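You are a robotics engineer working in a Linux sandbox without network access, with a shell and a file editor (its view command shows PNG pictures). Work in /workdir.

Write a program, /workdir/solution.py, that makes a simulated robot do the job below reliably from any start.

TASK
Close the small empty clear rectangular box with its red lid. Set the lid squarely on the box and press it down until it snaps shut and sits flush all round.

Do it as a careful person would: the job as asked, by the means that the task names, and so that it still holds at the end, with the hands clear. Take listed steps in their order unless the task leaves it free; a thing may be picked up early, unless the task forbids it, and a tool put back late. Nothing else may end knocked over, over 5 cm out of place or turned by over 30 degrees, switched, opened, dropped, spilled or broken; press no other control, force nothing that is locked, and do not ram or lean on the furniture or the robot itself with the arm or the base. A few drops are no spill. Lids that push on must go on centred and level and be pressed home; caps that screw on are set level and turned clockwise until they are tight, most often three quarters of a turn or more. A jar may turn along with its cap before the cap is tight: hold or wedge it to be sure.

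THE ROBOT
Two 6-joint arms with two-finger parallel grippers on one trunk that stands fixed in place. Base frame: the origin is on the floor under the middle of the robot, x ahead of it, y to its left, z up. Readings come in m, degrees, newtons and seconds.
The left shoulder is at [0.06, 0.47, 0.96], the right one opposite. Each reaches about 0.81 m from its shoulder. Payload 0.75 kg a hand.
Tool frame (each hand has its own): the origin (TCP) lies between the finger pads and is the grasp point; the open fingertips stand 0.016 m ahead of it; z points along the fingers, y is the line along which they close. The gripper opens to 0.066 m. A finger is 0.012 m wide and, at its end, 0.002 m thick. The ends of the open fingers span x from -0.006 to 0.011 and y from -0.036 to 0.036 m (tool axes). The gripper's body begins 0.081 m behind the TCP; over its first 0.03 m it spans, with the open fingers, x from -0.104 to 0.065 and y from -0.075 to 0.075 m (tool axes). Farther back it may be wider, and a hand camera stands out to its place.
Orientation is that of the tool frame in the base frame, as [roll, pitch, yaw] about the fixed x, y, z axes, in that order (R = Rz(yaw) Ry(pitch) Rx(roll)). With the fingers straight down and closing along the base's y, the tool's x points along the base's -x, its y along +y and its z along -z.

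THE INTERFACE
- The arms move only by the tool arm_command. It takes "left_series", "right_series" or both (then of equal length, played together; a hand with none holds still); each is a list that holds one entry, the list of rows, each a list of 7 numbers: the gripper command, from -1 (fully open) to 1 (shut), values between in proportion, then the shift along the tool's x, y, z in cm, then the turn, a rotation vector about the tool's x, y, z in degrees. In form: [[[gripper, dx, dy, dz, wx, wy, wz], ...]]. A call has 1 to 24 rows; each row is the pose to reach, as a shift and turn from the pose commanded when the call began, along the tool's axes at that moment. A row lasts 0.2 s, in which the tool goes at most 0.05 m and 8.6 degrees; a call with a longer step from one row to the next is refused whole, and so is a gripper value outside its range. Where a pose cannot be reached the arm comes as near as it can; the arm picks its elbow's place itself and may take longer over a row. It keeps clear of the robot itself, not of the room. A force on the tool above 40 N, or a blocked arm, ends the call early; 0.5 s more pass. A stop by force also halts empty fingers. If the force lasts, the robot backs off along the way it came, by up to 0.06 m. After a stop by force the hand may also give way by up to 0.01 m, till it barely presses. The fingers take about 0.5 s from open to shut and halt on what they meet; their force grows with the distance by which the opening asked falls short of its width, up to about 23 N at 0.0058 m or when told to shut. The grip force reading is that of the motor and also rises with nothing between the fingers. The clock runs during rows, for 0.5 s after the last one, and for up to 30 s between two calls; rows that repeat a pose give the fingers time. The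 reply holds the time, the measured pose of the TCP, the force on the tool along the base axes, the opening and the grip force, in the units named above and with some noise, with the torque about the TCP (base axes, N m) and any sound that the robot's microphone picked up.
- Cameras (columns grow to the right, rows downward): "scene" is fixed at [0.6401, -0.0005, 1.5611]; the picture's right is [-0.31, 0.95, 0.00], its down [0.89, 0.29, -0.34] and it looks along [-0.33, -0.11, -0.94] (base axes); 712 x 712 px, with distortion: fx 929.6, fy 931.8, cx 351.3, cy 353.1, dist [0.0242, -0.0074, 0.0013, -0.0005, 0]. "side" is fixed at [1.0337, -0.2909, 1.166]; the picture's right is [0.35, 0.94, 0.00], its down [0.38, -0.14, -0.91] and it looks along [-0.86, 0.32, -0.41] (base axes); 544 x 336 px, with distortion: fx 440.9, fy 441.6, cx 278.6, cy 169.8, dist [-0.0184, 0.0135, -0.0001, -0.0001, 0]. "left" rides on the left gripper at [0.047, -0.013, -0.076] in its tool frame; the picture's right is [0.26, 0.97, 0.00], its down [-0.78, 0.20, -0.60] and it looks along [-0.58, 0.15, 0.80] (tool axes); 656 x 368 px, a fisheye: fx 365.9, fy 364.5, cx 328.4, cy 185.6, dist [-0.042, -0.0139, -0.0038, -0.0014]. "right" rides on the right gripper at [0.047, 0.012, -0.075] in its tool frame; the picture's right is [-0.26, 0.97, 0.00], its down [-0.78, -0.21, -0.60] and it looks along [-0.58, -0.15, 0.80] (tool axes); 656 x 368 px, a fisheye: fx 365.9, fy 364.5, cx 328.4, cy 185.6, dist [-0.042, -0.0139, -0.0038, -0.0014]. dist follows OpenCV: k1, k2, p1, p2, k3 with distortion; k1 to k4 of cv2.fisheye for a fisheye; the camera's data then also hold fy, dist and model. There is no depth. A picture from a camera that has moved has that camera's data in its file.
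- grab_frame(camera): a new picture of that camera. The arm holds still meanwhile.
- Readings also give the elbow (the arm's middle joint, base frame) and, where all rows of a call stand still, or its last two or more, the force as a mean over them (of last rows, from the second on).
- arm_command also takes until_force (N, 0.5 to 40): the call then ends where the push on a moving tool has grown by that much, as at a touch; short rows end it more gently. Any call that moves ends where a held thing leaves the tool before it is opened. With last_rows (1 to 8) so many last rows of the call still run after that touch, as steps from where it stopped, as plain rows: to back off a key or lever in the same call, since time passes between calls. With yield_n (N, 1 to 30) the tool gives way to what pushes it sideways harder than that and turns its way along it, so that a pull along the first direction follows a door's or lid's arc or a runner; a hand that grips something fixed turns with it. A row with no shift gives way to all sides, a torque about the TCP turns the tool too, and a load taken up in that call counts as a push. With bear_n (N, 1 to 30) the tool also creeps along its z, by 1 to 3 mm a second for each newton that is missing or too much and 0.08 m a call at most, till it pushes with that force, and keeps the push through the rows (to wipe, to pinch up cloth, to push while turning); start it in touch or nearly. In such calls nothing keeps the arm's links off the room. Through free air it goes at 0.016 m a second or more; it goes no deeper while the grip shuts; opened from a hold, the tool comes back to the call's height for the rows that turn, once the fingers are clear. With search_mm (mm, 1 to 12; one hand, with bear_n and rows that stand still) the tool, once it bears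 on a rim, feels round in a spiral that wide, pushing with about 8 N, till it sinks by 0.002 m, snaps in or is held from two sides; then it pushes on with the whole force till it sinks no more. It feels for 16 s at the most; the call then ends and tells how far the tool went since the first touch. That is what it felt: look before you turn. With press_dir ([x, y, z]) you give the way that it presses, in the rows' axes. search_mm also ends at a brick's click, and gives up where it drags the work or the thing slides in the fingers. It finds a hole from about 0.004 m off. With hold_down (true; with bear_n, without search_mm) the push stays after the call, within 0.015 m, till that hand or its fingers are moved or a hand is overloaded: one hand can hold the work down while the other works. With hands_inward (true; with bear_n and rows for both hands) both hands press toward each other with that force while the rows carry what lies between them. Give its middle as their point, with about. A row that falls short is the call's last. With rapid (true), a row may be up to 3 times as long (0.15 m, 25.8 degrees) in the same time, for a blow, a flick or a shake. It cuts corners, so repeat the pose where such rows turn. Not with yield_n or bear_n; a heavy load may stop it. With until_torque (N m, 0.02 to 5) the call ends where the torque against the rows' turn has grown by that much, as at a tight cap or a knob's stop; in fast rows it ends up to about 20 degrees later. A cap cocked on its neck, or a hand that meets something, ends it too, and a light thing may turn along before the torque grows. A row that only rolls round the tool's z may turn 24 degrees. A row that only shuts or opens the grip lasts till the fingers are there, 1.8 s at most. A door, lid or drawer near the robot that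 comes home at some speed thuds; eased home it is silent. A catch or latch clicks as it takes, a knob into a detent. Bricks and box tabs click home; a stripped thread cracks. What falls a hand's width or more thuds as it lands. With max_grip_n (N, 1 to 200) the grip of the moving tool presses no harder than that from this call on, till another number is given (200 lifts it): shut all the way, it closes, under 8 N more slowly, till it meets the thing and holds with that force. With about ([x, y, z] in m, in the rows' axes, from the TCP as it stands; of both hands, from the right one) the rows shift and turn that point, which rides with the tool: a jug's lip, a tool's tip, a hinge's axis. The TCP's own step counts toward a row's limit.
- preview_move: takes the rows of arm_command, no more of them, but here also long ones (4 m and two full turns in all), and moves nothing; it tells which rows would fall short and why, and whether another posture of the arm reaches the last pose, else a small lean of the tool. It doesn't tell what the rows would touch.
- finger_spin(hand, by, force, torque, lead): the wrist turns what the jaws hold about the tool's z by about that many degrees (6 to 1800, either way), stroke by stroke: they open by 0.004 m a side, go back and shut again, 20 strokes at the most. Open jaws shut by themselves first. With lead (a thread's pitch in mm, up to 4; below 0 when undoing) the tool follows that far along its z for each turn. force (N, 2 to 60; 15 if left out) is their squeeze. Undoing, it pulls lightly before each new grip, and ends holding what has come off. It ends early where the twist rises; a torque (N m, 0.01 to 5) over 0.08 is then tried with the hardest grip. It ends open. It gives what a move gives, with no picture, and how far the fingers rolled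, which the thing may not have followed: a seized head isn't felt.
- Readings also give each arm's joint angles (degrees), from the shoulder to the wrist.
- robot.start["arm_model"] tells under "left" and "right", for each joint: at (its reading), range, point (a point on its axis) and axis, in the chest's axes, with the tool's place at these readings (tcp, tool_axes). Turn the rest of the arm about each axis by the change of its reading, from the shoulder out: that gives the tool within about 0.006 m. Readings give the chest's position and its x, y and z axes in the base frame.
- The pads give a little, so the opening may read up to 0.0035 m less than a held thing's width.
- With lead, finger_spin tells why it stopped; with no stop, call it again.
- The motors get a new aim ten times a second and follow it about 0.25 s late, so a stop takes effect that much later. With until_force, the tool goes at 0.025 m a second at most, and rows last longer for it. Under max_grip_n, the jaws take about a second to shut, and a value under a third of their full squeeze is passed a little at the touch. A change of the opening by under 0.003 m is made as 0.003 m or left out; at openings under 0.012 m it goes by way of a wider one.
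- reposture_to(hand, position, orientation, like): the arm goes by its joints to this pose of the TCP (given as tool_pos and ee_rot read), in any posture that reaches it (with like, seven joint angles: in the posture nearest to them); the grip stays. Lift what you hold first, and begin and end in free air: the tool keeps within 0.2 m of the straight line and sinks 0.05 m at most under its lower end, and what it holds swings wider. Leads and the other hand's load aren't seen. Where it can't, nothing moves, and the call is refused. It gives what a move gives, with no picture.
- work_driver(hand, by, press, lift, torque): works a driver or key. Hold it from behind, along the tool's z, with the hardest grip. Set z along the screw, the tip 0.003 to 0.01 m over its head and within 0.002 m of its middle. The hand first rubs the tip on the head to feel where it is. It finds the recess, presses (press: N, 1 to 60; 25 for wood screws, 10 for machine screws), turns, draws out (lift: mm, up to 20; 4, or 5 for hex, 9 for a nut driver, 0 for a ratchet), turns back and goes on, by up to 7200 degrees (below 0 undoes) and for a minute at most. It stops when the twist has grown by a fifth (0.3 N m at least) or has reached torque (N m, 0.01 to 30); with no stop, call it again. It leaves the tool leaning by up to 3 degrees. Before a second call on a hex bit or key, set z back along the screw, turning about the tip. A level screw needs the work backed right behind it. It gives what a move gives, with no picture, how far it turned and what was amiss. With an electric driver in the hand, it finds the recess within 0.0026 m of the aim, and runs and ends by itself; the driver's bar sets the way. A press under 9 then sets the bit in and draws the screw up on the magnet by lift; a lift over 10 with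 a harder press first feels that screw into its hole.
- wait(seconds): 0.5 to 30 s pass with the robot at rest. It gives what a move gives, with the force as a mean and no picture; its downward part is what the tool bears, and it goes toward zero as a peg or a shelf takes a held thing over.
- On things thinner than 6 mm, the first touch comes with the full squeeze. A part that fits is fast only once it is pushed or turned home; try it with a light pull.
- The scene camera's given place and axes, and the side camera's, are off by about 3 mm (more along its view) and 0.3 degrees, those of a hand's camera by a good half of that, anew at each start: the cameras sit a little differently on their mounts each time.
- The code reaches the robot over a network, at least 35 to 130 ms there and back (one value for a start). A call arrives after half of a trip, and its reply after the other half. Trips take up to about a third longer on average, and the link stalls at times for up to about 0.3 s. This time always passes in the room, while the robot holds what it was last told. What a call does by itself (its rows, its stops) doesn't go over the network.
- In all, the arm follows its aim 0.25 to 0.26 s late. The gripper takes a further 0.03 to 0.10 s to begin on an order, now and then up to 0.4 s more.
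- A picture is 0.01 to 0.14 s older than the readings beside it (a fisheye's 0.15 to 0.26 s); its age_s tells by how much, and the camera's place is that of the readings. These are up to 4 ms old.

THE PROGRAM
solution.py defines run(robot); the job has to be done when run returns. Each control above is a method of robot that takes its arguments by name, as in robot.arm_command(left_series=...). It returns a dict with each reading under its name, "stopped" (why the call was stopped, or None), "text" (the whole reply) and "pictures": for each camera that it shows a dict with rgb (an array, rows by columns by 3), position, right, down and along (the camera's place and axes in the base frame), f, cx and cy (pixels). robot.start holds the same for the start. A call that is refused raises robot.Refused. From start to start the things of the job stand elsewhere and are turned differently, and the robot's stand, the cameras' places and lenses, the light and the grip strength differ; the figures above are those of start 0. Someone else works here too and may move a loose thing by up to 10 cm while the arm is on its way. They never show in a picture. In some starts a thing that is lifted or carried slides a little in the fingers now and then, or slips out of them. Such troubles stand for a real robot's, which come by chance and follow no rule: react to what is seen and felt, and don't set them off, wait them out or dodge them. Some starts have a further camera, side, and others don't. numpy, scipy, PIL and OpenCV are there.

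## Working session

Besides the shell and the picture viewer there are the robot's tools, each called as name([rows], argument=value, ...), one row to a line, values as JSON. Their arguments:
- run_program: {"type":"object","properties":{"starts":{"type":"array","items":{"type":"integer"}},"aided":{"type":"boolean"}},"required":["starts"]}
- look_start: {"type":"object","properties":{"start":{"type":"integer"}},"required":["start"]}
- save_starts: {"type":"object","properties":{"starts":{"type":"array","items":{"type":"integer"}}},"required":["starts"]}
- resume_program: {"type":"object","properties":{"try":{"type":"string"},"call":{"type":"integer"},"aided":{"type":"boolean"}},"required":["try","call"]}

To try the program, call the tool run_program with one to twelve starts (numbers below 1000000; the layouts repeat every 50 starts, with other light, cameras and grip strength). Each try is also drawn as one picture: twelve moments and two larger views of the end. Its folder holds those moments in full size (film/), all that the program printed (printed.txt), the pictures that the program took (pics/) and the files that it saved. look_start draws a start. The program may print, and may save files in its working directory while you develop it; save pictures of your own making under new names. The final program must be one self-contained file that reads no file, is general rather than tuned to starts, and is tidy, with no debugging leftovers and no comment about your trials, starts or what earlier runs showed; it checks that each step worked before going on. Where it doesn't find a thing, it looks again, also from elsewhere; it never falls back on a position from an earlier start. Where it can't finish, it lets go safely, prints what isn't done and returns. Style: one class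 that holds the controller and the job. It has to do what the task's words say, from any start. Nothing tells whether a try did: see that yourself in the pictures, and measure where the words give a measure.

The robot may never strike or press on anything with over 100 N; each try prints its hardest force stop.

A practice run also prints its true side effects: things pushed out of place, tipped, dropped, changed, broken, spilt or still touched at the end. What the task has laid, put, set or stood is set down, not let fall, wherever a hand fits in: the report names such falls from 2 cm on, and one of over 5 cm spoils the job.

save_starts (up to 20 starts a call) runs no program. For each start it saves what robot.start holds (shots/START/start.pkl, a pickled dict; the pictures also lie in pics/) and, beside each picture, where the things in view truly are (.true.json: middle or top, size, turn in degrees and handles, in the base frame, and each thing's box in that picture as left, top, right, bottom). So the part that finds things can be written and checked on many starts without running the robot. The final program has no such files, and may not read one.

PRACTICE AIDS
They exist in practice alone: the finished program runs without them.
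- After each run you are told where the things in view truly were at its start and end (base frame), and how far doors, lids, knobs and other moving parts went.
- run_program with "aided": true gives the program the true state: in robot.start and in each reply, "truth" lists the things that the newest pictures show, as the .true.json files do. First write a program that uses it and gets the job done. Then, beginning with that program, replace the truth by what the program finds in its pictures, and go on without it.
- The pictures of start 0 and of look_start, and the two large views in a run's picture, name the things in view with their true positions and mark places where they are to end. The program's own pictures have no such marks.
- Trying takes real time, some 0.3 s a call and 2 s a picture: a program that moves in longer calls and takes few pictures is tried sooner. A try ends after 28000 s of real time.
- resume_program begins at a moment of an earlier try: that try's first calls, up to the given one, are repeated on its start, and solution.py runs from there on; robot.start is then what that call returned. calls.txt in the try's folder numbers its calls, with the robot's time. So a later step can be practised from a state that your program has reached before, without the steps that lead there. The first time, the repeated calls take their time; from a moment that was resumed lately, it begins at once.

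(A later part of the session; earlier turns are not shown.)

```bash
cd /workdir && wc -l core.py && sed -n 1,330p core.py
```

```text
982 core.py
"""Close the clear box with its red lid.

The lid is wider than the gripper opens, so it is pinched by the edges of one of its end tabs.
Poses are 4 x 4 matrices in metres; small differences between poses are in mm and degrees.
"""
import itertools
from contextlib import suppress
from operator import itemgetter
from types import SimpleNamespace

import cv2
import numpy as np
from numpy.linalg import inv, norm
from scipy.ndimage import gaussian_filter
from scipy.spatial import ConvexHull
from scipy.spatial.transform import Rotation


def pose(shift=(0, 0, 0), turn=(0, 0, 0)):
    """The pose with this origin and this rotation vector."""
    matrix = np.eye(4)
    matrix[:3, :3] = cv2.Rodrigues(np.radians(np.array(turn, float)))[0]
    matrix[:3, 3] = shift
    return matrix


def apply(matrix, points):
    return np.asarray(points) @ matrix[:3, :3].T + matrix[:3, 3]


def unit(vectors):
    return vectors / norm(vectors, axis=-1, keepdims=True)


def between(start, end):
    """The shift and the turn, in the outer frame's axes, that lead from one pose to another."""
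    turn = Rotation.from_matrix(end[:3, :3] @ start[:3, :3].T).as_rotvec(degrees=True)
    return np.r_[1000 * (end[:3, 3] - start[:3, 3]), turn]


def moved(start, step):
    """The pose that such a shift and turn lead to."""
    return pose(start[:3, 3] + np.asarray(step[:3]) / 1000, step[3:]) @ pose(-start[:3, 3]) @ start


def raised(start, height):
    return pose((0, 0, height)) @ start


def levelled(start, height):
    """The level pose at this height that has the same place and heading."""
    return pose((*start[:2, 3], height), (0, 0, np.degrees(np.arctan2(start[1, 0], start[0, 0]))))


def tilt(matrix):
    return np.degrees(np.arccos(np.clip(matrix[2, 2], -1, 1)))


def ring(length, width, radius, height, spacing):
    """Points round a level rounded rectangle, and their outward directions."""
    a, b, arc = length / 2 - radius, width / 2 - radius, radius * np.pi / 2
    count = round((a + b + arc) / spacing)
    run = (np.arange(count) + 0.5) * (a + b + arc) / count
    angle = np.clip((run - b) / radius, 0, np.pi / 2)
    out = np.c_[np.cos(angle), np.sin(angle), np.zeros(count)]
    points = np.c_[a - np.maximum(run - b - arc, 0), np.minimum(run, b), np.full(count, height)]
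    return [np.vstack([q, q[::-1] * [-1, 1, 1], q * [-1, -1, 1], q[::-1] * [1, -1, 1]])
            for q in (points + radius * out, out)]


class BoxCloser:
    # The lid's frame lies in the middle of its skirt's lower edge, x along its length.
    LID = (0.170, 0.098, 0.030)
    LID_HEIGHT, LID_FLOOR, TAB_DROP, TAB_WIDTH = 0.017, 0.013, 0.010, 0.050
    # The box's frame is that of a lid lying loose in its seat. The rim is a round bead.
    RIM, RIM_HEIGHT, BEAD = (0.157, 0.085, 0.0235), 0.0055, (0.0025, 0.0035)
    SEAT_HEIGHT = 0.052
    # The lid is carried, and its held end hooked over the rim, with its far end raised by this angle.
    LEAN = 10

    # The corners of a fingertip in the tool's frame, and the tool with its fingers down.
    TIP_FRONT, TIP_REAR = np.array([-0.0013, 0, 0.016]), np.array([0.009, 0, 0.016])
    OPEN, AJAR, SHUT = -1.0, -0.85, 1.0
    DOWN, ABOUT_FACE = pose(turn=(0, 180, 0)), pose(turn=(0, 0, 180))
    PITCHES = (26, 22, 18, 14, 10)
    SAFE_HEIGHT, HAND_OVER_COST = 0.22, 3
    MIDDLE = np.array([0.45, 0, 0])  # Both hands reach well here.
    # The hand's camera, and the (x, z) that it has to stay ahead of or above: the robot's own platform.
    LENS, PLATFORM = np.array([0.047, 0, -0.075]), (0.195, 0.845)
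    # Points up the front and rear edges of both fingers when they are ajar, the four tips first.
    FINGERS = np.array([(x + run * dx, side * (0.03 + run * dy), 0.016 - run) for run in np.arange(0, 0.06, 0.005)
                        for x, dx, dy in ((-0.0013, -0.18, 0), (0.009, 0.235, 0.32)) for side in (1, -1)])

    def __init__(self, robot):
        self.robot, self.reading = robot, robot.start
        self.arms = [self.make_arm(name) for name in ("right", "left")]
        self.lid_parts = self.make_lid()
        self.table = self.box = self.lid = self.spot = self.holder = None
        self.placed = self.snapped = self.box_stayed = False
        self.pulls = self.troubles = self.hitches = 0

    def call(self, control, **arguments):
        try:
            reply = getattr(self.robot, control)(**arguments)
        except self.robot.Refused as refusal:
            raise RuntimeError(f"a call was refused: {refusal}") from refusal
        self.snapped |= any(line.startswith("heard") and "snap" in line for line in reply["text"].splitlines())
        return reply

    # ---- Arms ----

    def make_arm(self, name):
        model, used = self.reading["arm_model"][name], [0, 1, 3, 4, 5, 6]
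        chest = np.array(self.reading["chest position"])
        home = pose(chest + model["tcp"], Rotation.from_matrix(np.transpose(model["tool_axes"])).as_rotvec(degrees=True))
        arm = SimpleNamespace(
            name=name, used=used, home=home, zero=np.array(model["at"])[used], limits=np.array(model["range"])[used],
            points=np.array(model["point"])[used] + chest, axes=unit(np.array(model["axis"])[used]),
            lag=np.array([[-0.15, -1.6, -0.1, 0, -0.5, 0], [0.15, 0.7, 0.5, 0, -0.1, 0]]), way=np.zeros(6, int),
            offsets=np.zeros(6), bias=np.eye(4), mount=None, grip=self.OPEN, held=None, setbacks=[], knocks=[])
        arm.aim = self.read_pose(arm)
        return arm

    def read_pose(self, arm):
        turn = Rotation.from_euler("xyz", self.reading[arm.name + "_ee_rot"], degrees=True)
        return pose(self.reading[arm.name + "_tool_pos"], turn.as_rotvec(degrees=True))

    def tool(self, arm):
        """Where the tool is: its reading, put right by what the cameras have shown."""
        return self.forward(arm, self.joints(arm) + arm.offsets)[0] @ arm.bias

    def calibrate(self, arm, tool):
        """Take this for the tool's true pose. Most of the difference is put down to the joints."""
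        angles = self.joints(arm)
        read, jacobian = self.forward(arm, angles)
        weighted, prior = jacobian.T / np.repeat([4, 0.7], 3) ** 2, np.diag(np.array([1, 1, 1.5, 2.5, 2.5, 2.5]) ** -2)
        arm.offsets = np.linalg.solve(weighted @ jacobian + prior, weighted @ between(read, tool))
        arm.bias = inv(self.forward(arm, angles + arm.offsets)[0]) @ tool

    def joints(self, arm):
        angles = np.array(self.reading[arm.name + "_joint angles"])[arm.used]
        exact = self.inverse(arm, self.read_pose(arm), angles)
        return angles if exact is None else exact

    @staticmethod
    def forward(arm, angles):
        """The tool's pose at these joint angles, and its Jacobian."""
        link, axes, points = np.eye(4), [], []
        for axis, point, angle in zip(arm.axes, arm.points, angles - arm.zero):
            axes.append(link[:3, :3] @ axis)
            points.append(apply(link, point))
            turn = pose(turn=axis * angle)
            turn[:3, 3] = point - turn[:3, :3] @ point
            link = link @ turn
        tool = link @ arm.home
        return tool, np.c_[np.radians(1000 * np.cross(axes, tool[:3, 3] - points)), axes].T

    @staticmethod
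    def reach(arm, tool):
        """The way from the shoulder to the wrist."""
        return apply(tool @ inv(arm.home), arm.points[4]) - arm.points[1]

    def inverse(self, arm, goal, near=None):
        """Joint angles for a pose, or None. With no posture to be near to, the wrist bends down."""
        wrist = self.reach(arm, goal)
        if norm(wrist) > 0.61:
            return None
        angles = near
        if near is None:
            waist = np.degrees(np.arctan2(wrist[1], wrist[0]))
            heading = np.degrees(np.arctan2(-goal[1, 0], -goal[0, 0]))
            side = np.sign(arm.axes[0, 2])
            angles = np.array([side * waist, 20, 90, 0, 60, (side * (waist - heading) + 180) % 360 - 180])
        weights = np.array([1, 1, 1, 3, 3, 3])
        for _ in range(30):
            tool, jacobian = self.forward(arm, angles)
            error, jacobian = between(tool, goal) * weights, jacobian * weights[:, None]
            if norm(error) < 0.05:
                if near is None and angles[4] < 0:
                    angles = (angles * [1, 1, 1, 1, -1, 1] + [180, 180, 180, 0, 180, 0]) % 360 - 180
                return angles if np.all((angles > arm.limits[:, 0]) & (angles < arm.limits[:, 1])) else None
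            step = np.linalg.solve(jacobian.T @ jacobian + 0.01 * np.eye(6), jacobian.T @ error)
            angles = angles + step * min(1, 25 / abs(step).max())
        return None

    def send(self, arm, aims):
        """Command a series of tool poses, as they read."""
        rows = [arm.aim]
        for aim in aims:
            start, step = rows[-1], between(rows[-1], aim)
            count = int(max(norm(step[:3]) / 45, norm(step[3:]) / 8)) + 1
            rows += [moved(start, step * (k + 1) / count) for k in range(count)]
        for first in range(1, len(rows), 24):
            part = rows[first:first + 24]
            steps = [between(np.eye(4), inv(arm.aim) @ row) / [10, 10, 10, 1, 1, 1] for row in part]
            series = {arm.name + "_series": [[[arm.grip, *step.tolist()] for step in steps]]}
            self.reading = self.call("arm_command", **series)
            arm.aim = part[-1]
            if self.reading["stopped"]:
                arm.aim = self.read_pose(arm)
                if "left the tool" not in self.reading["stopped"]:
                    arm.knocks.append(aims[-1])
                raise RuntimeError(f"the {arm.name} arm was stopped: {self.reading['stopped']}")

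    @staticmethod
    def eased(count):
        """Parts of a way of so many strides, with a gentle start and end: the soft joints overshoot otherwise."""
        strides = np.r_[0.5, np.ones(count - 1), 0.4, 0.1]
        return np.cumsum(strides) / strides.sum()

    def follow(self, arm, postures, learn=False):
        """Pass through joint postures. Each joint is aimed past its goal by the lag that it has shown."""
        last, aims, each = self.joints(arm), [], np.arange(6)
        moving = abs(postures - last).max(0) > 0.05
        for posture in postures:
            arm.way = np.where(moving, posture > last, arm.way)
            aimed, last = posture + arm.lag[arm.way, each], posture
            aims.append(self.forward(arm, aimed)[0])
        self.send(arm, aims + aims[-1:])
        if learn:
            change = np.clip(last - self.joints(arm), -1.5, 1.5)
            arm.lag[arm.way[:3], each[:3]] += (change * moving)[:3]
            arm.lag[:, 3:] = np.clip(arm.lag[:, 3:] + 0.4 * change[3:], -2, 2)

    def move(self, arm, goal, stride=20, about=np.eye(4), learn=False):
        """Move a frame that rides with the tool straight to a pose, at most stride mm a row."""
        start = self.tool(arm) @ about
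        step, postures = between(start, goal), [self.joints(arm) + arm.offsets]
        for part in self.eased(int(max(norm(step[:3]), 5 * norm(step[3:])) / stride) + 1):
            postures.append(self.inverse(arm, moved(start, step * part) @ inv(arm.bias @ about), postures[-1]))
            if postures[-1] is None:
                raise RuntimeError(f"the {arm.name} arm cannot reach along that way")
        self.follow(arm, postures[1:] - arm.offsets, learn)

    def settle(self, arm, goal, tolerance, stride=10, about=np.eye(4), tries=5):
        """Move until the frame is within so many mm of the pose; returns what is left."""
        for _ in range(tries):
            self.move(arm, goal, stride, about, learn=True)
            error = between(self.tool(arm) @ about, goal)
            left = np.hypot(norm(error[:3]), norm(error[3:]))
            if left < tolerance:
                break
        if left > 10:
            raise RuntimeError(f"something holds the {arm.name} arm back")
        return left

    def aloft(self, arm, tool):
        """The pose above this one at a safe height, drawn in if the arm would be stretched there."""
        height = 0.96 if self.table is None else self.table + self.SAFE_HEIGHT
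        tool = raised(tool, max(0, height - tool[2, 3]))
        wrist = self.reach(arm, tool)
        return pose(unit(wrist) * min(0, 0.56 - norm(wrist))) @ tool

    def travel(self, arm, goal):
        """Take an empty hand to a pose by way of a safe height."""
        arm.offsets, arm.bias = np.zeros(6), np.eye(4)
        here, above = self.tool(arm), self.aloft(arm, goal)
        if self.aloft(arm, here)[2, 3] > here[2, 3] + 0.02:
            self.move(arm, self.aloft(arm, here), 30)
        start, end = self.joints(arm), self.inverse(arm, above)
        if end is None:
            raise RuntimeError(f"the {arm.name} arm cannot reach that place")
        self.follow(arm, start + np.outer(self.eased(int(abs(end - start).max() / 5) + 1), end - start))
        if not np.allclose(above, goal):
            self.move(arm, goal, 25)

    def park(self, arm):
        goal = pose((0.33, 0.96 * arm.points[1, 1], 1.02)) @ self.DOWN
        if norm(between(self.tool(arm), goal)[:3]) > 40:
            self.travel(arm, goal)

    def free_arms(self):
        return [arm for arm in self.arms if arm is not self.holder]

    def park_arms(self):
        for arm in self.free_arms():
            self.park(arm)

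    def swing(self, arm, angle):
        """Turn the whole arm outward about its base."""
        turn = np.eye(6)[0] * angle * np.sign(arm.points[1, 1] * arm.axes[0, 2])
        self.follow(arm, self.joints(arm) + np.outer(self.eased(round(abs(angle) / 2.5)), turn))

    def set_grip(self, arm, grip):
        arm.grip = grip
        self.send(arm, [arm.aim] * 5)

    def holds_tab(self, arm):
        return -0.0035 < self.reading[arm.name + "_finger_gap"] - self.TAB_WIDTH < 0.0005

    # ---- Pictures ----

    def look(self, camera):
        """A new picture; a hand's camera is placed by the corrected tool pose."""
        view = self.make_view(self.call("grab_frame", camera=camera)["pictures"][camera])
        for arm in self.arms:
            if arm.name == camera:
                view.pose = inv(self.read_pose(arm)) @ view.pose
                if arm.mount is None and arm.grip == self.OPEN:
                    tips = self.fit(view, np.eye(4), self.finger_outline, self.dark_edges, (22, 12, 6, 3, 3), (3, 0.15))
                    arm.mount = inv(tips.pose) if tips.share > 0.8 else None
                view.pose = (np.eye(4) if arm.mount is None else arm.mount) @ view.pose
                self.mask_fingers(view, self.reading[camera + "_finger_gap"])
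                view.pose = self.tool(arm) @ view.pose
        return view

    def mask_fingers(self, view, gap):
        runs = np.linspace(0, 4, 9)[:, None]
        for side in (1, -1):
            edges = [self.TIP_FRONT + runs * [-0.0036, 0, -0.02], self.TIP_REAR + runs * [0.0047, 0.0064 * side, -0.02]]
            finger = np.vstack([edges[0], edges[1] + [0, 0.002 * side, 0]]) + [0, side * gap / 2, 0]
            view.clear &= ~self.region(view, finger, 4)

    def region(self, view, points, margin):
        """The pixels that a convex thing covers, grown or shrunk by a margin."""
        mask = np.zeros(view.clear.shape, np.uint8)
        cv2.fillConvexPoly(mask, cv2.convexHull(self.project(view, points).round().astype(np.int32)), 1)
        return (cv2.dilate if margin > 0 else cv2.erode)(mask, np.ones((2 * abs(margin) + 1,) * 2)) > 0

    def lid_colour(self, view, lid):
        """How much each pixel's colour is one that the lid shows in this picture; glare turns it pale."""
        red, green, blue = cv2.split(view.rgb)
        bins = np.clip([green / 12, (red - green) / 3 + 4, (green - blue) / 3 + 10], 0, 21).astype(int)
        bins, points = np.ravel_multi_index(bins, (22,) * 3), apply(lid, np.vstack(self.lid_parts))
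        inside, around = self.region(view, points, -5), self.region(view, points, 60) & ~self.region(view, points, 16)
        own, other = (gaussian_filter(np.bincount(bins[mask & view.clear], minlength=22 ** 3).reshape(22, 22, 22) / 1.0, 0.7)
                      for mask in (inside, around))
        learnt = (own / (own + 2 * other + 0.5)).ravel()[bins] * (red - green > 12)
        return np.maximum(view.red, 0.3 * learnt).astype(np.float32)
```

```bash
cd /workdir && sed -n 330,680p core.py
```

```text
    def views(self):
        """Pictures of the table, as many as are asked for: from the scene camera, then from the free hands."""
        yield self.look("scene")
        for arm in self.free_arms():
            for outward in (0.24, 0.06):
                self.travel(arm, pose((0.27, outward * np.sign(arm.points[1, 1]), 1.04)) @ self.DOWN)
                yield self.look(arm.name)
            self.park(arm)

    @staticmethod
    def make_view(picture):
        axes = Rotation.from_matrix(np.transpose([picture["right"], picture["down"], picture["along"]]))
        rgb = cv2.GaussianBlur(np.asarray(picture["rgb"], np.float32), (0, 0), 0.6)
        red, green, blue = cv2.split(rgb)
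        off_hue = np.maximum(abs(green - blue) - 0.15 * (red - green), 0)  # Orange and pink are not the lid's red.
        return SimpleNamespace(
            pose=pose(picture["position"], axes.as_rotvec(degrees=True)), rgb=rgb,
            clear=np.pad(np.ones(np.array(red.shape) - 10, bool), 5),
            red=np.maximum(red - green - 2 * off_hue, 0) / (red + green + 25), blue=np.log(blue + 20), light=rgb.max(2),
            focal=np.array([picture["f"], picture.get("fy", picture["f"])]), centre=np.array([picture["cx"], picture["cy"]]),
            dist=np.array(picture.get("dist", np.zeros(5)), float), fisheye=picture.get("model") == "fisheye")

    @staticmethod
    def project(view, points):
        x, y, z = np.moveaxis(apply(inv(view.pose), points), -1, 0)
        d = view.dist
        if view.fisheye:
            radius = np.hypot(x, y) + 1e-12
            angle = np.minimum(np.arctan2(radius, z), 1.3)
            gain = angle * np.polyval([*d[::-1], 1], angle ** 2) / radius
            u, v = x * gain, y * gain
        else:
            x, y = np.clip([x, y] / np.maximum(z, 1e-3), -1, 1)
            square = x * x + y * y
            gain = np.polyval([d[4], d[1], d[0], 1], square) + 2 * (d[2] * y + d[3] * x)
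            u, v = x * gain + d[3] * square, y * gain + d[2] * square
        return np.stack([u, v], -1) * view.focal + view.centre

    @staticmethod
    def sample(image, pixels):
        return cv2.remap(image, pixels.astype(np.float32), None, cv2.INTER_LINEAR, borderMode=cv2.BORDER_REPLICATE)

    @staticmethod
    def in_picture(view, pixels):
        columns, rows = np.moveaxis(np.clip(pixels, 0, np.array(view.clear.shape[::-1]) - 1).astype(int), -1, 0)
        return view.clear[rows, columns]

    # ---- Outlines: points as seen from an eye in the thing's frame, and the directions across them ----

    def make_lid(self):
        layers = [(0, 0)] + [(0.0035 * (1 - np.cos(a)), self.LID_HEIGHT - 0.0039 * (1 - np.sin(a)))
                             for a in np.radians([0, 30, 60, 90])]
        body = [ring(*(np.array(self.LID) - inset * np.array([2, 2, 1])), z, 0.004)[0] for inset, z in layers]
        end, side = self.LID[0] / 2, self.TAB_WIDTH / 2
        tab = np.array(list(itertools.product((end - 0.002, end), (-side, side), (-self.TAB_DROP, 0.012))))
        return [np.vstack(body), tab, tab * [-1, 1, 1]]

    def lid_outline(self, eye):
        ahead = -unit(eye)
        right = unit(np.cross(ahead, [0.3, 0.5, 0.81]))

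        def flat(points):
            return (points - eye) @ np.c_[right, np.cross(ahead, right)] / ((points - eye) @ ahead)[:, None]

        hulls = [ConvexHull(flat(part)) for part in self.lid_parts]
        points, normals = [], []
        for part, hull, spacing in zip(self.lid_parts, hulls, (0.004, 0.002, 0.002)):
            corners = part[hull.vertices]
            sides = np.roll(corners, -1, 0) - corners
            lengths = norm(np.cross(sides, unit(corners - eye)), axis=1)
            runs = np.r_[0, np.cumsum(lengths)]
            marks = np.arange(spacing / 2, runs[-1], spacing)
            k = np.searchsorted(runs, marks) - 1
            point = corners[k] + sides[k] * ((marks - runs[k]) / lengths[k])[:, None]
            normal = unit(np.cross(sides[k], point - eye))
            normal *= np.sign(np.sum(normal * (point - part.mean(0)), 1))[:, None]
            beside = np.c_[flat(point + 0.0005 * normal), np.ones(len(point))]
            free = np.all([(beside @ other.equations.T).max(1) > 0 for other in hulls], 0)
            points.append(point[free])
            normals.append(normal[free])
        return np.vstack(points), np.vstack(normals)

    def box_outline(self, eye):
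        points, out = ring(*self.RIM, self.RIM_HEIGHT, 0.003)
        return points, unit(np.cross(np.cross([0, 0, 1], out), points - eye))

    def finger_outline(self, eye):
        points, normals = [], []
        for side in (1, -1):
            front, rear = (corner + [0, 0.033 * side, 0] for corner in (self.TIP_FRONT, self.TIP_REAR))
            for start, edge in ((front, [-0.0036, 0, -0.02]), (front, rear - front), (rear, [0.0047, 0.0064 * side, -0.02])):
                normal = unit(np.cross(edge, start - eye))
                normal *= np.sign(normal @ (start - (front + rear) / 2 + [0, 0, 0.01]))
                points.append(start + np.outer(np.linspace(0.15, 0.85, 8), edge))
                normals.append(np.tile(normal, (8, 1)))
        return np.vstack(points), np.vstack(normals)

    # ---- Edge finders: read(image, d) gives the picture d pixels across each outline point ----

    @staticmethod
    def peak(scores, offsets):
        k = np.clip(scores.argmax(1), 1, len(offsets) - 2)
        before, best, after = (scores[np.arange(len(k)), k + i] for i in (-1, 0, 1))
        fine = np.clip(0.5 * (after - before) / np.maximum(2 * best - before - after, 1e-6), -1, 1)
        return offsets[k] + fine * (offsets[1] - offsets[0]), best

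    def red_edges(self, view, read, offsets, scale, normals):
        inner, inside, outside, outer = (read(view.lid, offsets + d) for d in (-3, -2, 2, 3))
        scores = (inside - outside) * (inner > 0.13) * (outer < 0.16) * (1 - 0.3 * abs(offsets) / offsets[-1])
        rough, found = offsets[scores.argmax(1)], scores.max(1) > 0.06
        colours = read(view.rgb, rough[:, None] + np.arange(-3, 3.1, 0.5))
        lid, beyond = colours[:, :2].mean(1, keepdims=True), colours[:, -2:].mean(1, keepdims=True)
        cover = np.sum((colours - beyond) * (lid - beyond), 2) / (np.sum((lid - beyond) ** 2, 2) + 1e-6)
        if found.any() and not view.fisheye:  # Something far darker than the lid may be an arm in front of it.
            found &= (beyond.max((1, 2)) > 0.4 * np.median(lid[found, 0, 0])) | (offsets[-1] < 6)
        return rough + (np.clip(cover, -0.1, 1.1).sum(1) - 6.5) / 2, found

    def bead_edges(self, view, read, offsets, scale, normals):
        half = 1000 * (np.interp(abs(normals[:, 2]), (0, 1), self.BEAD) * scale)[:, None]
        blur = np.clip(0.3 * half, 1, 1.5)
        falls = [read(view.blue, offsets + side * (half - blur)) - read(view.blue, offsets + side * (half + blur))
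                 for side in (1, -1)]
        offset, best = self.peak(np.sqrt(np.prod(np.clip(falls, 0, 0.12) + 0.01, 0)), offsets)
        return offset, best > 0.03

    def dark_edges(self, view, read, offsets, scale, normals):
        deep, inside, outside = (read(view.light, offsets + d) for d in (-4, -1.5, 1.5))
        darkest = inside.min(1, keepdims=True)
        offset, best = self.peak((outside - inside) / (darkest + 20) * np.minimum(1, (darkest + 40) / (deep + 1)), offsets)
        return offset, best > 0.25

    # ---- Finding things ----

    def fit(self, view, guess, outline, edges, reaches, slack):
        """Pull an outline onto the edges within so many pixels of it.

        slack is how far off the guess may be, as (mm, degrees) or for all six freedoms. Returns the pose,
        its information matrix and the share of the outline that lies on edges.
        """
        place, prior = guess, np.diag(np.repeat(slack, 6 // len(slack)) ** -2.0)
        for reach in reaches:
            points, normals = outline(apply(inv(place), view.pose[:3, 3]))
            points, normals = apply(place, points), normals @ place[:3, :3].T
            pixels = self.project(view, points)
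            across = self.project(view, points + normals / 1000) - pixels
            scale = norm(across, axis=1) + 1e-9
            across /= scale[:, None]

            def read(image, distance):
                return self.sample(image, pixels[:, None] + across[:, None] * distance[..., None])

            offset, found = edges(view, read, np.arange(-reach, reach + 0.1, 0.5), scale, normals)
            found &= self.in_picture(view, pixels + across * offset[:, None])
            jacobian = np.c_[normals, np.radians(1000 * np.cross(points - place[:3, 3], normals))] * scale[:, None]
            step, spread = np.zeros(6), max(0.4, reach / 5)
            for patience in (4, 2, 1, 1):
                weights = found / (spread ** 2 + ((offset - jacobian @ step) / patience) ** 2) / 1.5
                information = jacobian.T @ (jacobian * weights[:, None])
                step = np.linalg.solve(information + prior, jacobian.T @ (weights * offset) + prior @ between(place, guess))
            place = moved(place, step)
        visible = max(self.in_picture(view, pixels).sum(), len(pixels) * (0.6 if view.fisheye else 1))
        share = np.sum(found & (abs(offset - jacobian @ step) < 1)) / visible
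        return SimpleNamespace(pose=place, information=information, share=share)

    def fit_lid(self, view, guesses, reach=25, slack=(20, 10)):
        reaches = [r for r in (40, 25, 15, 8, 5) if r <= reach] + [3, 3]
        view.lid = view.red
        fits = [self.fit(view, guess, self.lid_outline, self.red_edges, reaches, slack) for guess in guesses]
        best = max(fits, key=lambda fit: fit.share)
        if best.share < 0.9 and view.fisheye:
            view.lid = self.lid_colour(view, best.pose)
            fits += [self.fit(view, guess, self.lid_outline, self.red_edges, reaches, slack) for guess in (best.pose, guesses[0])]
        return max(fits, key=lambda fit: fit.share)

    def search(self, view, image, shape, height, band):
        """Scored places for a level rounded rectangle that is bright in the image, or has a bright band for a rim."""
        cell, margin = 0.002, 45
        x, y = np.meshgrid(np.arange(0.1, 0.85, cell), np.arange(-0.5, 0.5, cell), indexing="ij")
        pixels = self.project(view, np.stack([x, y, np.full_like(x, height)], -1))
        plan, seen = self.sample(cv2.GaussianBlur(image, (0, 0), 0.8), pixels), self.in_picture(view, pixels)
        falls = []
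        for angle in np.arange(24) * np.pi / 12:
            shift = np.float32([[1, 0, -2.5 * np.sin(angle)], [0, 1, -2.5 * np.cos(angle)]])
            beside = cv2.warpAffine(plan, shift, plan.shape[::-1], borderMode=cv2.BORDER_REPLICATE)
            falls.append(np.tanh((plan - beside) / 0.05) * seen)
        if band:
            falls = [0.35 * a + 0.15 * b + 0.5 * np.minimum(a, b) for a, b in zip(falls, falls[12:] + falls[:12])]
        points, out = ring(*shape, 0, 0.007)
        rows, columns = np.array(plan.shape) - 2 * margin
        found = []
        for yaw in range(0, 180, 3):
            turn = pose(turn=(0, 0, yaw))
            cells = np.round(apply(turn, points)[:, :2] / cell).astype(int) + margin
            ways = np.round((np.arctan2(out[:, 1], out[:, 0]) + np.radians(yaw)) * 12 / np.pi).astype(int) % 24
            scores = sum(falls[way][i:i + rows, j:j + columns] for (i, j), way in zip(cells, ways)) / len(points)
            at = tuple(np.array(np.unravel_index(scores.argmax(), scores.shape)) + margin)
            found.append((scores.max(), pose((x[at], y[at], height)) @ turn))
        return sorted(found, key=itemgetter(0), reverse=True)

    def find_lid(self, view):
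        heights = np.arange(0.66, 0.87, 0.03) if self.table is None else self.table + np.array([0.02, 0.045, 0.07])
        shape, image = np.array(self.LID) - [0.005, 0.005, 0.0025], np.clip(view.red, 0.12, 0.3)
        _, place = max((self.search(view, image, shape, height, False)[0] for height in heights), key=itemgetter(0))
        place = raised(place, -self.LID_HEIGHT / 2)
        leans = [pose(turn=turn) for turn in ((0, 0, 0), (25, 0, 0), (-25, 0, 0), (0, 20, 0), (0, -20, 0))]
        level, leaning = [], []
        for fits, guesses, slack in ((level, [place], (30, 30, 30, 0.3, 0.3, 10)), (leaning, [place @ t for t in leans], (30, 15))):
            for _ in range(3):
                fits.append(self.fit_lid(view, [fits[-1].pose] if fits else guesses, 15, slack))
        level, leaning = level[-1], max(leaning[::-1], key=lambda fit: fit.share)
        lid = level if level.share > leaning.share - (0.1 if self.placed or self.snapped else 0.05) else leaning
        return lid.pose if lid.share > 0.55 and heights[0] - 0.04 < lid.pose[2, 3] < heights[-1] + 0.02 else None

    def find_box(self, view):
        slack, seat = (15, 5) if view.fisheye else (10, 10, 6, 0.1, 0.1, 5), self.table + self.SEAT_HEIGHT
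        options = []
        for score, place in self.search(view, view.blue, self.RIM, seat + self.RIM_HEIGHT, True)[:8]:
            box = self.fit(view, raised(place, -self.RIM_HEIGHT), self.box_outline, self.bead_edges, (8, 5, 3, 3), slack)
            options.append((score + box.share, box.pose))
        score, box = max(options, key=itemgetter(0))
        return levelled(box, seat) if score > 1.08 else None

    def correct(self, arm, supposed, seen):
        """Put the tool's pose right, as far as a fit tells where a thing that rides with it truly is."""
        tool, lever = self.tool(arm), np.eye(6)
        lever[:3, 3:] = np.radians(1000 * np.cross(np.eye(3), supposed[:3, 3] - tool[:3, 3])).T
        weight, prior = lever.T @ seen.information / 4, np.diag(np.array([20, 20, 6, 0.5, 0.5, 6]) ** -2)
        step = np.linalg.solve(weight @ lever + prior, weight @ between(supposed, seen.pose))
        self.calibrate(arm, moved(tool, step))

    # ---- Planning ----

    def grasp(self, pitch, depth=0.0):
        """The tool's pose in the frame of a lid that it holds by the tab at -x.

        With no depth the fingertips end just above the tab's lower edge. Their front edges touch the
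        skirt, and their front corners reach in under it, the farther the more the fingers lean.
        """
        turn = pose(turn=(0, -pitch, 0)) @ self.DOWN
        front, rear = apply(turn, [self.TIP_FRONT, self.TIP_REAR])
        below = min(0.006, self.TAB_DROP - (front[2] - rear[2])) + depth
        return pose((0.0002 * pitch - self.LID[0] / 2, 0, -below) - front) @ turn

    def hover(self, ahead, height, lean=LEAN):
        """The lid's pose in the box's frame, with the held end so far ahead of its place and above it."""
        end = self.LID[0] / 2
        return pose((ahead - end, 0, height), (0, -lean, 0)) @ pose((end, 0, 0))

    def carried(self, lid, lean=LEAN):
        return levelled(lid, self.box[2, 3] + 0.07) @ pose(turn=(0, -lean, 0))

    def strain(self, arm, tools):
        """How awkward a series of tool poses is for an arm; infinite if it cannot follow them."""
        worst, angles = 0, None
        for tool in tools:
            angles = self.inverse(arm, tool, angles)
            ahead, above = apply(tool, self.LENS)[::2] - self.PLATFORM
            room = ahead + max(above, 0)
            if angles is None or angles[4] < 6 or angles[2] < 35 or room < 0:
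                return np.inf
            excess = [(64 - angles[2]) / 11, (22 - angles[4]) / 7, (0.025 - room) / 0.012,
                      *(20 - (arm.limits[:, 1] - angles)) / 8, *(20 - (angles - arm.limits[:, 0])) / 8]
            setbacks = sum(norm(between(tool, place) * [1, 1, 0.5, 15, 15, 15]) < 60 for place in arm.setbacks)
            knocks = sum(norm(between(tool, place) * [1, 1, 0.5, 2, 2, 2]) < 70 for place in arm.knocks)
            worst = max(worst, np.sum(np.maximum(excess, 0) ** 2) + 2 * setbacks + 40 * knocks)
        return worst if worst < 80 else np.inf

    def grasp_depth(self, lid, pitch):
        """How deep the fingertips may go at a tab without meeting the table that the lid rests on."""
        lowest = apply(lid, np.vstack(self.lid_parts))[:, 2].min()
        floor = lowest if lowest < self.table + 0.02 else self.table
        return min(0.001 * (not self.lies_flat(lid)), apply(lid @ self.grasp(pitch), self.FINGERS[:4])[:, 2].min() - floor)

    def gap_to_box(self, tool):
        """How far the fingers at this pose stay from the box's rim and the walls below it."""
        gaps = apply(inv(self.box) @ tool, self.FINGERS)[:, None] - ring(*self.RIM, self.RIM_HEIGHT, 0.004)[0]
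        return norm(np.maximum(gaps, [-1, -1, 0]), axis=2).min() - self.BEAD[1]

    def leg(self, arm, grasp, start, *ends):
        """The strain of carrying the lid from one pose to others."""
        first, step = self.carried(start), between(self.carried(start), self.carried(ends[0]))
        way = [*ends, *(moved(first, step * part) for part in (1, 0.66, 0.33, 0)), start]
        return self.strain(arm, [lid @ grasp for lid in way]) + (step[5] / 150) ** 2

    def plan(self, arm, grasp, lid, limit=np.inf):
        """The cheapest way to the box with this hold: (cost, next pose of the lid, taker, taker's pitch)."""
        seats, hook = (self.box, self.box @ self.ABOUT_FACE), self.hover(-0.008, 0.007)
        best = min(((self.leg(arm, grasp, lid, seat, seat @ hook), seat, None, None) for seat in seats), key=itemgetter(0))
        other = self.arms[arm is self.arms[0]]
        places = [lid[:3, 3] + part * (self.box - lid)[:3, 3] for part in (0.45, 0.9)] + [self.MIDDLE]
        for place, heading, lean in itertools.product(places, range(0, 360, 20), (self.LEAN, 0)):
            if min(best[0], limit) < self.HAND_OVER_COST:
                break
            meeting = self.carried(pose(place, (0, 0, heading)), lean)
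            first = self.HAND_OVER_COST + self.leg(arm, grasp, lid, meeting)
            for seat, pitch in itertools.product(seats, self.PITCHES):
                cost = first + self.pitch_cost(pitch)
                if cost < min(best[0], limit):
                    cost += self.leg(other, self.grasp(pitch), meeting @ self.ABOUT_FACE, seat, seat @ hook)
                    best = min(best, (cost, meeting, other, pitch), key=itemgetter(0))
        return best

    @staticmethod
    def pitch_cost(pitch):
        return ((pitch - 23) / 7) ** 2

    def plan_pick(self):
        """The cheapest pick: (cost, arm, the lid's pose with the tab to take at -x, the fingers' pitch)."""
        best = (np.inf, None, None, None)
        for pitch, arm, lid in itertools.product(self.PITCHES, self.arms, (self.lid, self.lid @ self.ABOUT_FACE)):
            depth = self.grasp_depth(lid, pitch)
            grasp, way = self.grasp(pitch, depth), ((0, 0), (0.011, 0.006), (0.015, 0.025), (pitch / 750, 0.07))
            tools = [lid @ pose((-back, 0, up)) @ grasp for back, up in way]
            excess = [-depth / 0.0012, (0.005 - min(map(self.gap_to_box, tools))) / 0.002, (150 - tilt(tools[0])) / 5]
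            cost = self.strain(arm, tools) + self.pitch_cost(pitch) + np.sum(np.maximum(excess, 0) ** 2)
            if cost < best[0]:
                cost += self.plan(arm, grasp, lid, best[0] - cost)[0]
                best = min(best, (cost, arm, lid, pitch), key=itemgetter(0))
        return best

    def free_place(self, arm):
        """Where the held lid can be laid: where it was found, across the box or, failing these, right below."""
        lid, spot = self.tool(arm) @ arm.held, pose((0.01, 0, 0)) @ self.spot
        across = [self.box @ pose((0, 0, self.RIM_HEIGHT + self.BEAD[1]), (0, 0, angle)) for angle in (60, 90, 120)]
        taken = np.all(abs(apply(inv(self.box) @ spot, self.lid_parts[0])[:, :2]) < np.array(self.RIM[:2]) / 2, 1).any()
        over_box = norm((lid - self.box)[:2, 3]) < 0.09
        options = [(50, levelled(lid, (across[0] if over_box else spot)[2, 3]))]
        for extra, place in [(100 * taken, spot)] + [(5, place) for place in across]:
            for end in (place, place @ self.ABOUT_FACE):
                options.append((extra + self.leg(arm, inv(arm.held), lid, end), end))
        return min(options, key=itemgetter(0))[1]

    def plan_touch(self, point):
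        """The handier arm, and its pose with the shut fingertips at a point."""
        options = []
        for arm in self.free_arms():
            reach = point - arm.points[1]
            turn = pose(turn=(0, 0, np.degrees(np.arctan2(reach[1], reach[0])))) @ pose(turn=(0, -20, 0)) @ self.DOWN
            tool = pose(point) @ turn @ pose(-self.TIP_REAR)
            options.append((self.strain(arm, [tool]), arm, tool))
        return min(options, key=itemgetter(0))[1:]

    # ---- Sighting ----

    def survey(self):
        """With the arms out of the way, find the lid, and the box unless the lid covers it."""
        self.park_arms()
        for_lid, for_box = itertools.tee(self.views())
        self.lid = next((lid for lid in map(self.find_lid, for_lid) if lid is not None), None)
        if self.lid is None:
```

```bash
cd /workdir && sed -n 680,1000p core.py
```

```text
        if self.lid is None:
            raise RuntimeError("the lid is not to be seen")
        if self.table is None:
            self.table, self.spot = self.lid[2, 3] - self.TAB_DROP, levelled(self.lid, self.lid[2, 3])
        if self.lies_flat(self.lid):
            self.lid = levelled(self.lid, self.spot[2, 3])
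        self.placed = (self.placed or self.snapped) and abs(self.lid - self.box)[2, 3] < 0.014 and tilt(self.lid) < 8
        if not self.placed:
            views = for_box if self.lies_flat(self.lid) else [next(for_box)]
            self.box = next((box for box in map(self.find_box, views) if box is not None), self.box)
        if self.box is None:
            raise RuntimeError("the box is not to be seen")
        self.park_arms()

    def lies_flat(self, lid):
        return lid[2, 3] < self.table + 0.022 and tilt(lid) < 7

    def sight_lid(self, arm, lid, wide=False):
        """Look at the lid from a hand, and correct that hand by it."""
        shifts = itertools.product((0, -0.03, 0.03), repeat=2) if wide else [(0, 0)]
        seen = self.fit_lid(self.look(arm.name), [lid @ pose((x, y, 0)) for x, y in shifts], 40 if wide else 25)
        error = between(seen.pose, lid)
        allowance = min(1 + 0.5 * self.troubles, 2) if wide else 0.6
        if seen.share < 0.35 or norm(error[:3]) > 30 * allowance or norm(error[3:]) > 14 * allowance:
            raise RuntimeError("the lid is not where it was")
        self.calibrate(arm, lid @ inv(seen.pose) @ self.tool(arm))

    def sight_held(self, arm):
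        """Measure how the lid lies in the fingers; returns the picture."""
        view, tool = self.look(arm.name), self.tool(arm)
        seen = self.fit_lid(view, [tool @ arm.held], 5, (1.5, 1.5))
        if seen.share < 0.55:
            pivots = [pose(self.TIP_FRONT, (0, -sag, 0)) @ pose(-self.TIP_FRONT) for sag in (0, -4, 4, 8, 14, 20)]
            slid = self.fit_lid(view, [tool @ pivot @ arm.held for pivot in pivots], 15, (4, 4))
            seen = max(seen, slid, key=lambda fit: fit.share)
        if not self.holds_tab(arm) or seen.share < 0.25:
            raise RuntimeError("the lid is not firmly in the fingers")
        arm.held = inv(tool) @ seen.pose
        return view

    def sight_carried(self, arm):
        """Correct a hand by where the scene camera sees the lid that it holds."""
        view, lid = self.look("scene"), self.tool(arm) @ arm.held
        shifts = itertools.product((0, -0.03, 0.03), repeat=2)
        seen = self.fit_lid(view, [lid @ pose((x, y, 0)) for x, y in shifts], 25, (15, 3))
        if seen.share > 0.35:
            self.correct(arm, lid, seen)

    def sight_box(self, arm, seat, wide=False):
        """Look at the rim behind the fingertips and correct the hand by it. Returns the seat, or None."""
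        view = self.sight_held(arm)
        camera = view.pose[:3, 3]
        horizon = np.cross(*(apply(self.tool(arm), self.TIP_REAR + np.outer((1, -1), (0, 0.025, 0))) - camera))
        fits = []
        for x, y in itertools.product((0, -0.009, 0.009) if wide else (0,), repeat=2):
            guess = seat @ pose((x, y, 0))

            def outline(eye):
                points, normals = self.box_outline(eye)
                points_here = apply(guess, points)
                clear = ((points_here - camera) @ horizon > 0) & self.in_picture(view, self.project(view, points_here))
                return points[clear], normals[clear]

            if len(outline(apply(inv(guess), camera))[0]) > 15:
                slack = (8, 2.5) if wide else (4, 1)
                fits.append(self.fit(view, guess, outline, self.bead_edges, (15, 10, 6, 4, 3), slack))
        seen = max(fits, key=lambda fit: fit.share, default=None)
        if seen is None or seen.share < 0.62:
            return None
        seat = levelled(seen.pose, seat[2, 3])
        self.calibrate(arm, seat @ inv(seen.pose) @ self.tool(arm))
        return seat

    # ---- The job ----

    def take(self, arm, lid, pitch, depth, push):
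        """Close in on a tab by sight, feel forward for the skirt and pinch the tab."""
        grasp = self.grasp(pitch, depth)

        def station(back, up):
            return lid @ pose((-back, 0, up)) @ grasp

        arm.grip = self.OPEN
        self.travel(arm, station(pitch / 750, 0.07))
        self.sight_lid(arm, lid, wide=True)
        arm.setbacks.append(station(0, 0))
        self.settle(arm, station(0.015, 0.025), 4, 15)
        self.sight_lid(arm, lid)
        for allowance in (2, 2.5, 3.5):
            self.set_grip(arm, self.AJAR)
            self.settle(arm, station(0.011, 0.006), 2)
            self.sight_lid(arm, lid)
            self.settle(arm, station(0.007, 0.0035), 1.2, 4, tries=3)
            self.move(arm, station(0.002 - push, 0.003), 3)
            self.move(arm, station(-push, 0), 3)
            self.set_grip(arm, self.SHUT)
            arm.held = inv(grasp)
            with suppress(RuntimeError):
                self.sight_held(arm)
                short = 1000 * apply(grasp - inv(arm.held), self.TIP_FRONT)
                if short[0] < allowance and short[2] > -allowance - 1000 * max(depth, 0):
                    arm.setbacks.pop()
                    self.holder, self.hitches = arm, 0
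                    return
                lid = self.tool(arm) @ arm.held
            push += 0.001
        raise RuntimeError("the fingers get too little of the tab")

    def worth_a_pull(self, cost):
        return self.pulls < 2 and cost > 15 + 20 * self.pulls

    def pull_box(self):
        """With shut fingers inside it, draw the box a little toward where both hands reach well."""
        middle = apply(inv(self.box), self.MIDDLE)[:2]
        axis = abs(middle).argmax()
        pull = self.box[:3, axis] * np.sign(middle[axis]) * (self.RIM[axis] / 2 + 0.02)
        arm, tool = self.plan_touch(apply(self.box, (0, 0, -0.02)))
        self.pulls += 1
        self.travel(arm, pose(0.06 * unit(tool[:3, 0] * [1, 1, 0]) + [0, 0, 0.12]) @ tool)
        seen = self.find_box(self.look(arm.name))
        if seen is not None:
            tool = pose((seen - self.box)[:3, 3]) @ tool
        arm.grip = self.SHUT
        self.move(arm, raised(tool, 0.06), 15)
        self.settle(arm, tool, 4)
        self.move(arm, pose(pull) @ tool, 6)
        self.move(arm, pose(0.7 * pull) @ tool, 6)
        self.move(arm, raised(self.tool(arm), 0.06), 10)
        arm.grip = self.OPEN
        self.park(arm)

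    def pick(self):
        cost, arm, lid, pitch = self.plan_pick()
        if self.lies_flat(self.lid) and self.worth_a_pull(cost):
            self.pull_box()
        elif cost == np.inf:
            raise RuntimeError("no hand can bring the lid to the box")
        else:
            self.take(arm, lid, pitch, self.grasp_depth(lid, pitch), 0.003 if self.lies_flat(lid) else 0.002)
            self.move(arm, raised(self.tool(arm), 0.015), 5, learn=True)

    def carry(self, arm, goal):
        """Bring the lid to a pose by way of the carrying height, with looks at the hold on the way."""
        start = self.carried(self.tool(arm) @ arm.held)
        step = between(start, goal)
        count = int(max(norm(step[:3]) / 130, norm(step[3:]) / 50)) + 1
        for part in np.linspace(0, 1, count + 1):
            self.move(arm, moved(start, step * part), 15, arm.held)
            self.sight_held(arm)
        self.sight_carried(arm)
        self.settle(arm, goal, 3, about=arm.held)

    def hand_over(self, giver, meeting, taker, pitch):
        self.carry(giver, meeting)
        self.take(taker, self.tool(giver) @ giver.held @ self.ABOUT_FACE, pitch, 0.001, 0.0015)
        self.let_go(giver)
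        self.park(giver)

    def let_go(self, arm):
        """Open the fingers and draw them back from under the lid's skirt."""
        arm.held = None
        if self.holder is arm:
            self.holder = None
        self.set_grip(arm, self.OPEN)
        tool = self.tool(arm)
        self.move(arm, pose(0.02 * unit(tool[:3, 0] * [1, 1, 0]) + [0, 0, 0.015]) @ tool, 8)

    def lay_down(self, arm):
        place = self.free_place(arm)
        for goal in (self.carried(self.tool(arm) @ arm.held), self.carried(place), raised(place, 0.002)):
            self.move(arm, goal, 10, arm.held)
        self.let_go(arm)

    def find_box_again(self, arm, pull=False):
        """Look for the box with the lid held out of the way; if asked, the free hand draws it nearer first."""
        self.move(arm, self.aloft(arm, self.tool(arm)), 15)
        self.swing(arm, 28)
        try:
            if pull:
                self.pull_box()
            box = next((box for box in map(self.find_box, self.views()) if box is not None), None)
            self.park_arms()
        finally:
            self.swing(arm, -28)
        if box is None:
            raise RuntimeError("the box is not to be seen")
        self.box_stayed = min(norm(between(self.box, seat)) for seat in (box, box @ self.ABOUT_FACE)) < 4
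        self.box = box

    def put(self, arm, seat):
        """Line the lid up over the box, hook its held end over the rim, lower its far end and let go.

        The fingertips reach in under the skirt, so they have to pass the rim from behind.
        """
        end = pose((-self.LID[0] / 2, 0, 0))

        def settle(ahead, height, tolerance, stride):
            self.settle(arm, seat @ self.hover(ahead, height) @ end, tolerance, stride, arm.held @ end, 3)

        lead = 0.0012 * (tilt(arm.held) - 152)  # The more upright the hand, the more of the rim the tab hides.
        self.carry(arm, seat @ self.hover(lead - 0.012, 0.056))
        for first in (True, False):
            seen = self.sight_box(arm, seat, wide=first)
            if seen is not None:
                seat = self.box = seen
            elif not self.box_stayed:
                return self.find_box_again(arm)
            if first:
                settle(lead, 0.04, 3, 10)
        settle(-0.008, 0.023, 2, 6)
        settle(-0.008, 0.007, 2.5, 4)
        self.placed, self.box_stayed = True, False
        self.move(arm, seat @ self.hover(0.004, 0.002), 3, arm.held)
        self.move(arm, seat @ self.hover(0.005, 0.002, -2) @ end, 6, arm.held @ end)
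        # A far end that has come down on the rim slips into place with a waggle.
        self.send(arm, [arm.aim @ pose(turn=(0, 0, angle)) for angle in (1.5, 3, 3, 0, -3, -3, -1, 0, 0)])
        return self.let_go(arm)

    def deliver(self, arm):
        self.sight_held(arm)
        cost, goal, taker, pitch = self.plan(arm, inv(arm.held), self.tool(arm) @ arm.held)
        if self.worth_a_pull(cost - 5):
            self.find_box_again(arm, pull=True)
        elif cost == np.inf:
            self.lay_down(arm)
        else:
            arm.setbacks.append(goal @ inv(arm.held))
            if taker:
                self.hand_over(arm, goal, taker, pitch)
            else:
                self.put(arm, goal)
            arm.setbacks.pop()

    def press(self):
        """Press on the middle of the lid, harder step by step, until it snaps."""
        self.lid = self.box = levelled(self.lid, self.box[2, 3])
        arm, tool = self.plan_touch(apply(self.lid, (0, 0, self.LID_FLOOR)))
        self.travel(arm, pose(0.06 * unit(tool[:3, 0] * [1, 1, 0]) + [0, 0, 0.07]) @ tool)
        self.sight_lid(arm, self.lid, wide=True)
        arm.grip, self.placed = self.SHUT, False
        self.settle(arm, raised(tool, 0.025), 5, 15)
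        self.settle(arm, raised(tool, 0.008), 2, tries=2)
        lean = np.zeros(6)
        for depth in np.arange(0.002, 0.07, 0.004):
            aim = moved(raised(tool, -depth), lean)
            self.move(arm, aim)
            if self.snapped or self.reading[arm.name + "_wrist_force"][2] > 35:
                break
            lean[:2] = 0.7 * between(self.tool(arm), aim)[:2]  # The loaded arm bends outward and would drag the box.
        self.move(arm, raised(tool, 0.03), 10)
        arm.grip = self.OPEN
        if not self.snapped:
            arm.setbacks.append(tool)
            raise RuntimeError("the lid does not snap")

    def recover(self, for_good=False):
        """Free the hands after a trouble. A hand that still has the lid keeps it for another try or two."""
        if self.holder and (self.placed or not self.holds_tab(self.holder)):
            self.holder = None
        for arm in self.free_arms():
            with suppress(RuntimeError):
                if arm.grip != self.OPEN:
                    self.let_go(arm)
            with suppress(RuntimeError):
                self.park(arm)
        self.hitches += 1
        if self.holder and (for_good or self.hitches > 3):
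            with suppress(RuntimeError):
                self.lay_down(self.holder)
                self.park_arms()

    def work(self):
        """Do the next step. Returns whether the box is shut and the hands are clear."""
        if self.holder:
            self.deliver(self.holder)
            return False
        self.survey()
        if self.snapped:
            return True
        if self.placed:
            self.press()
        else:
            self.pick()
        return False

    def run(self):
        for _ in range(40):
            try:
                if self.work():
                    print("The box is shut." if self.placed else "The lid snapped, but is not seen to sit flush.")
                    return
            except RuntimeError as trouble:
                print("Trouble:", trouble)
                self.troubles += 1
                if self.troubles > 10:
                    break
                self.recover()
        self.recover(for_good=True)
        print("Not done: the lid has not snapped onto the box.")


def run(robot):
    BoxCloser(robot).run()
```

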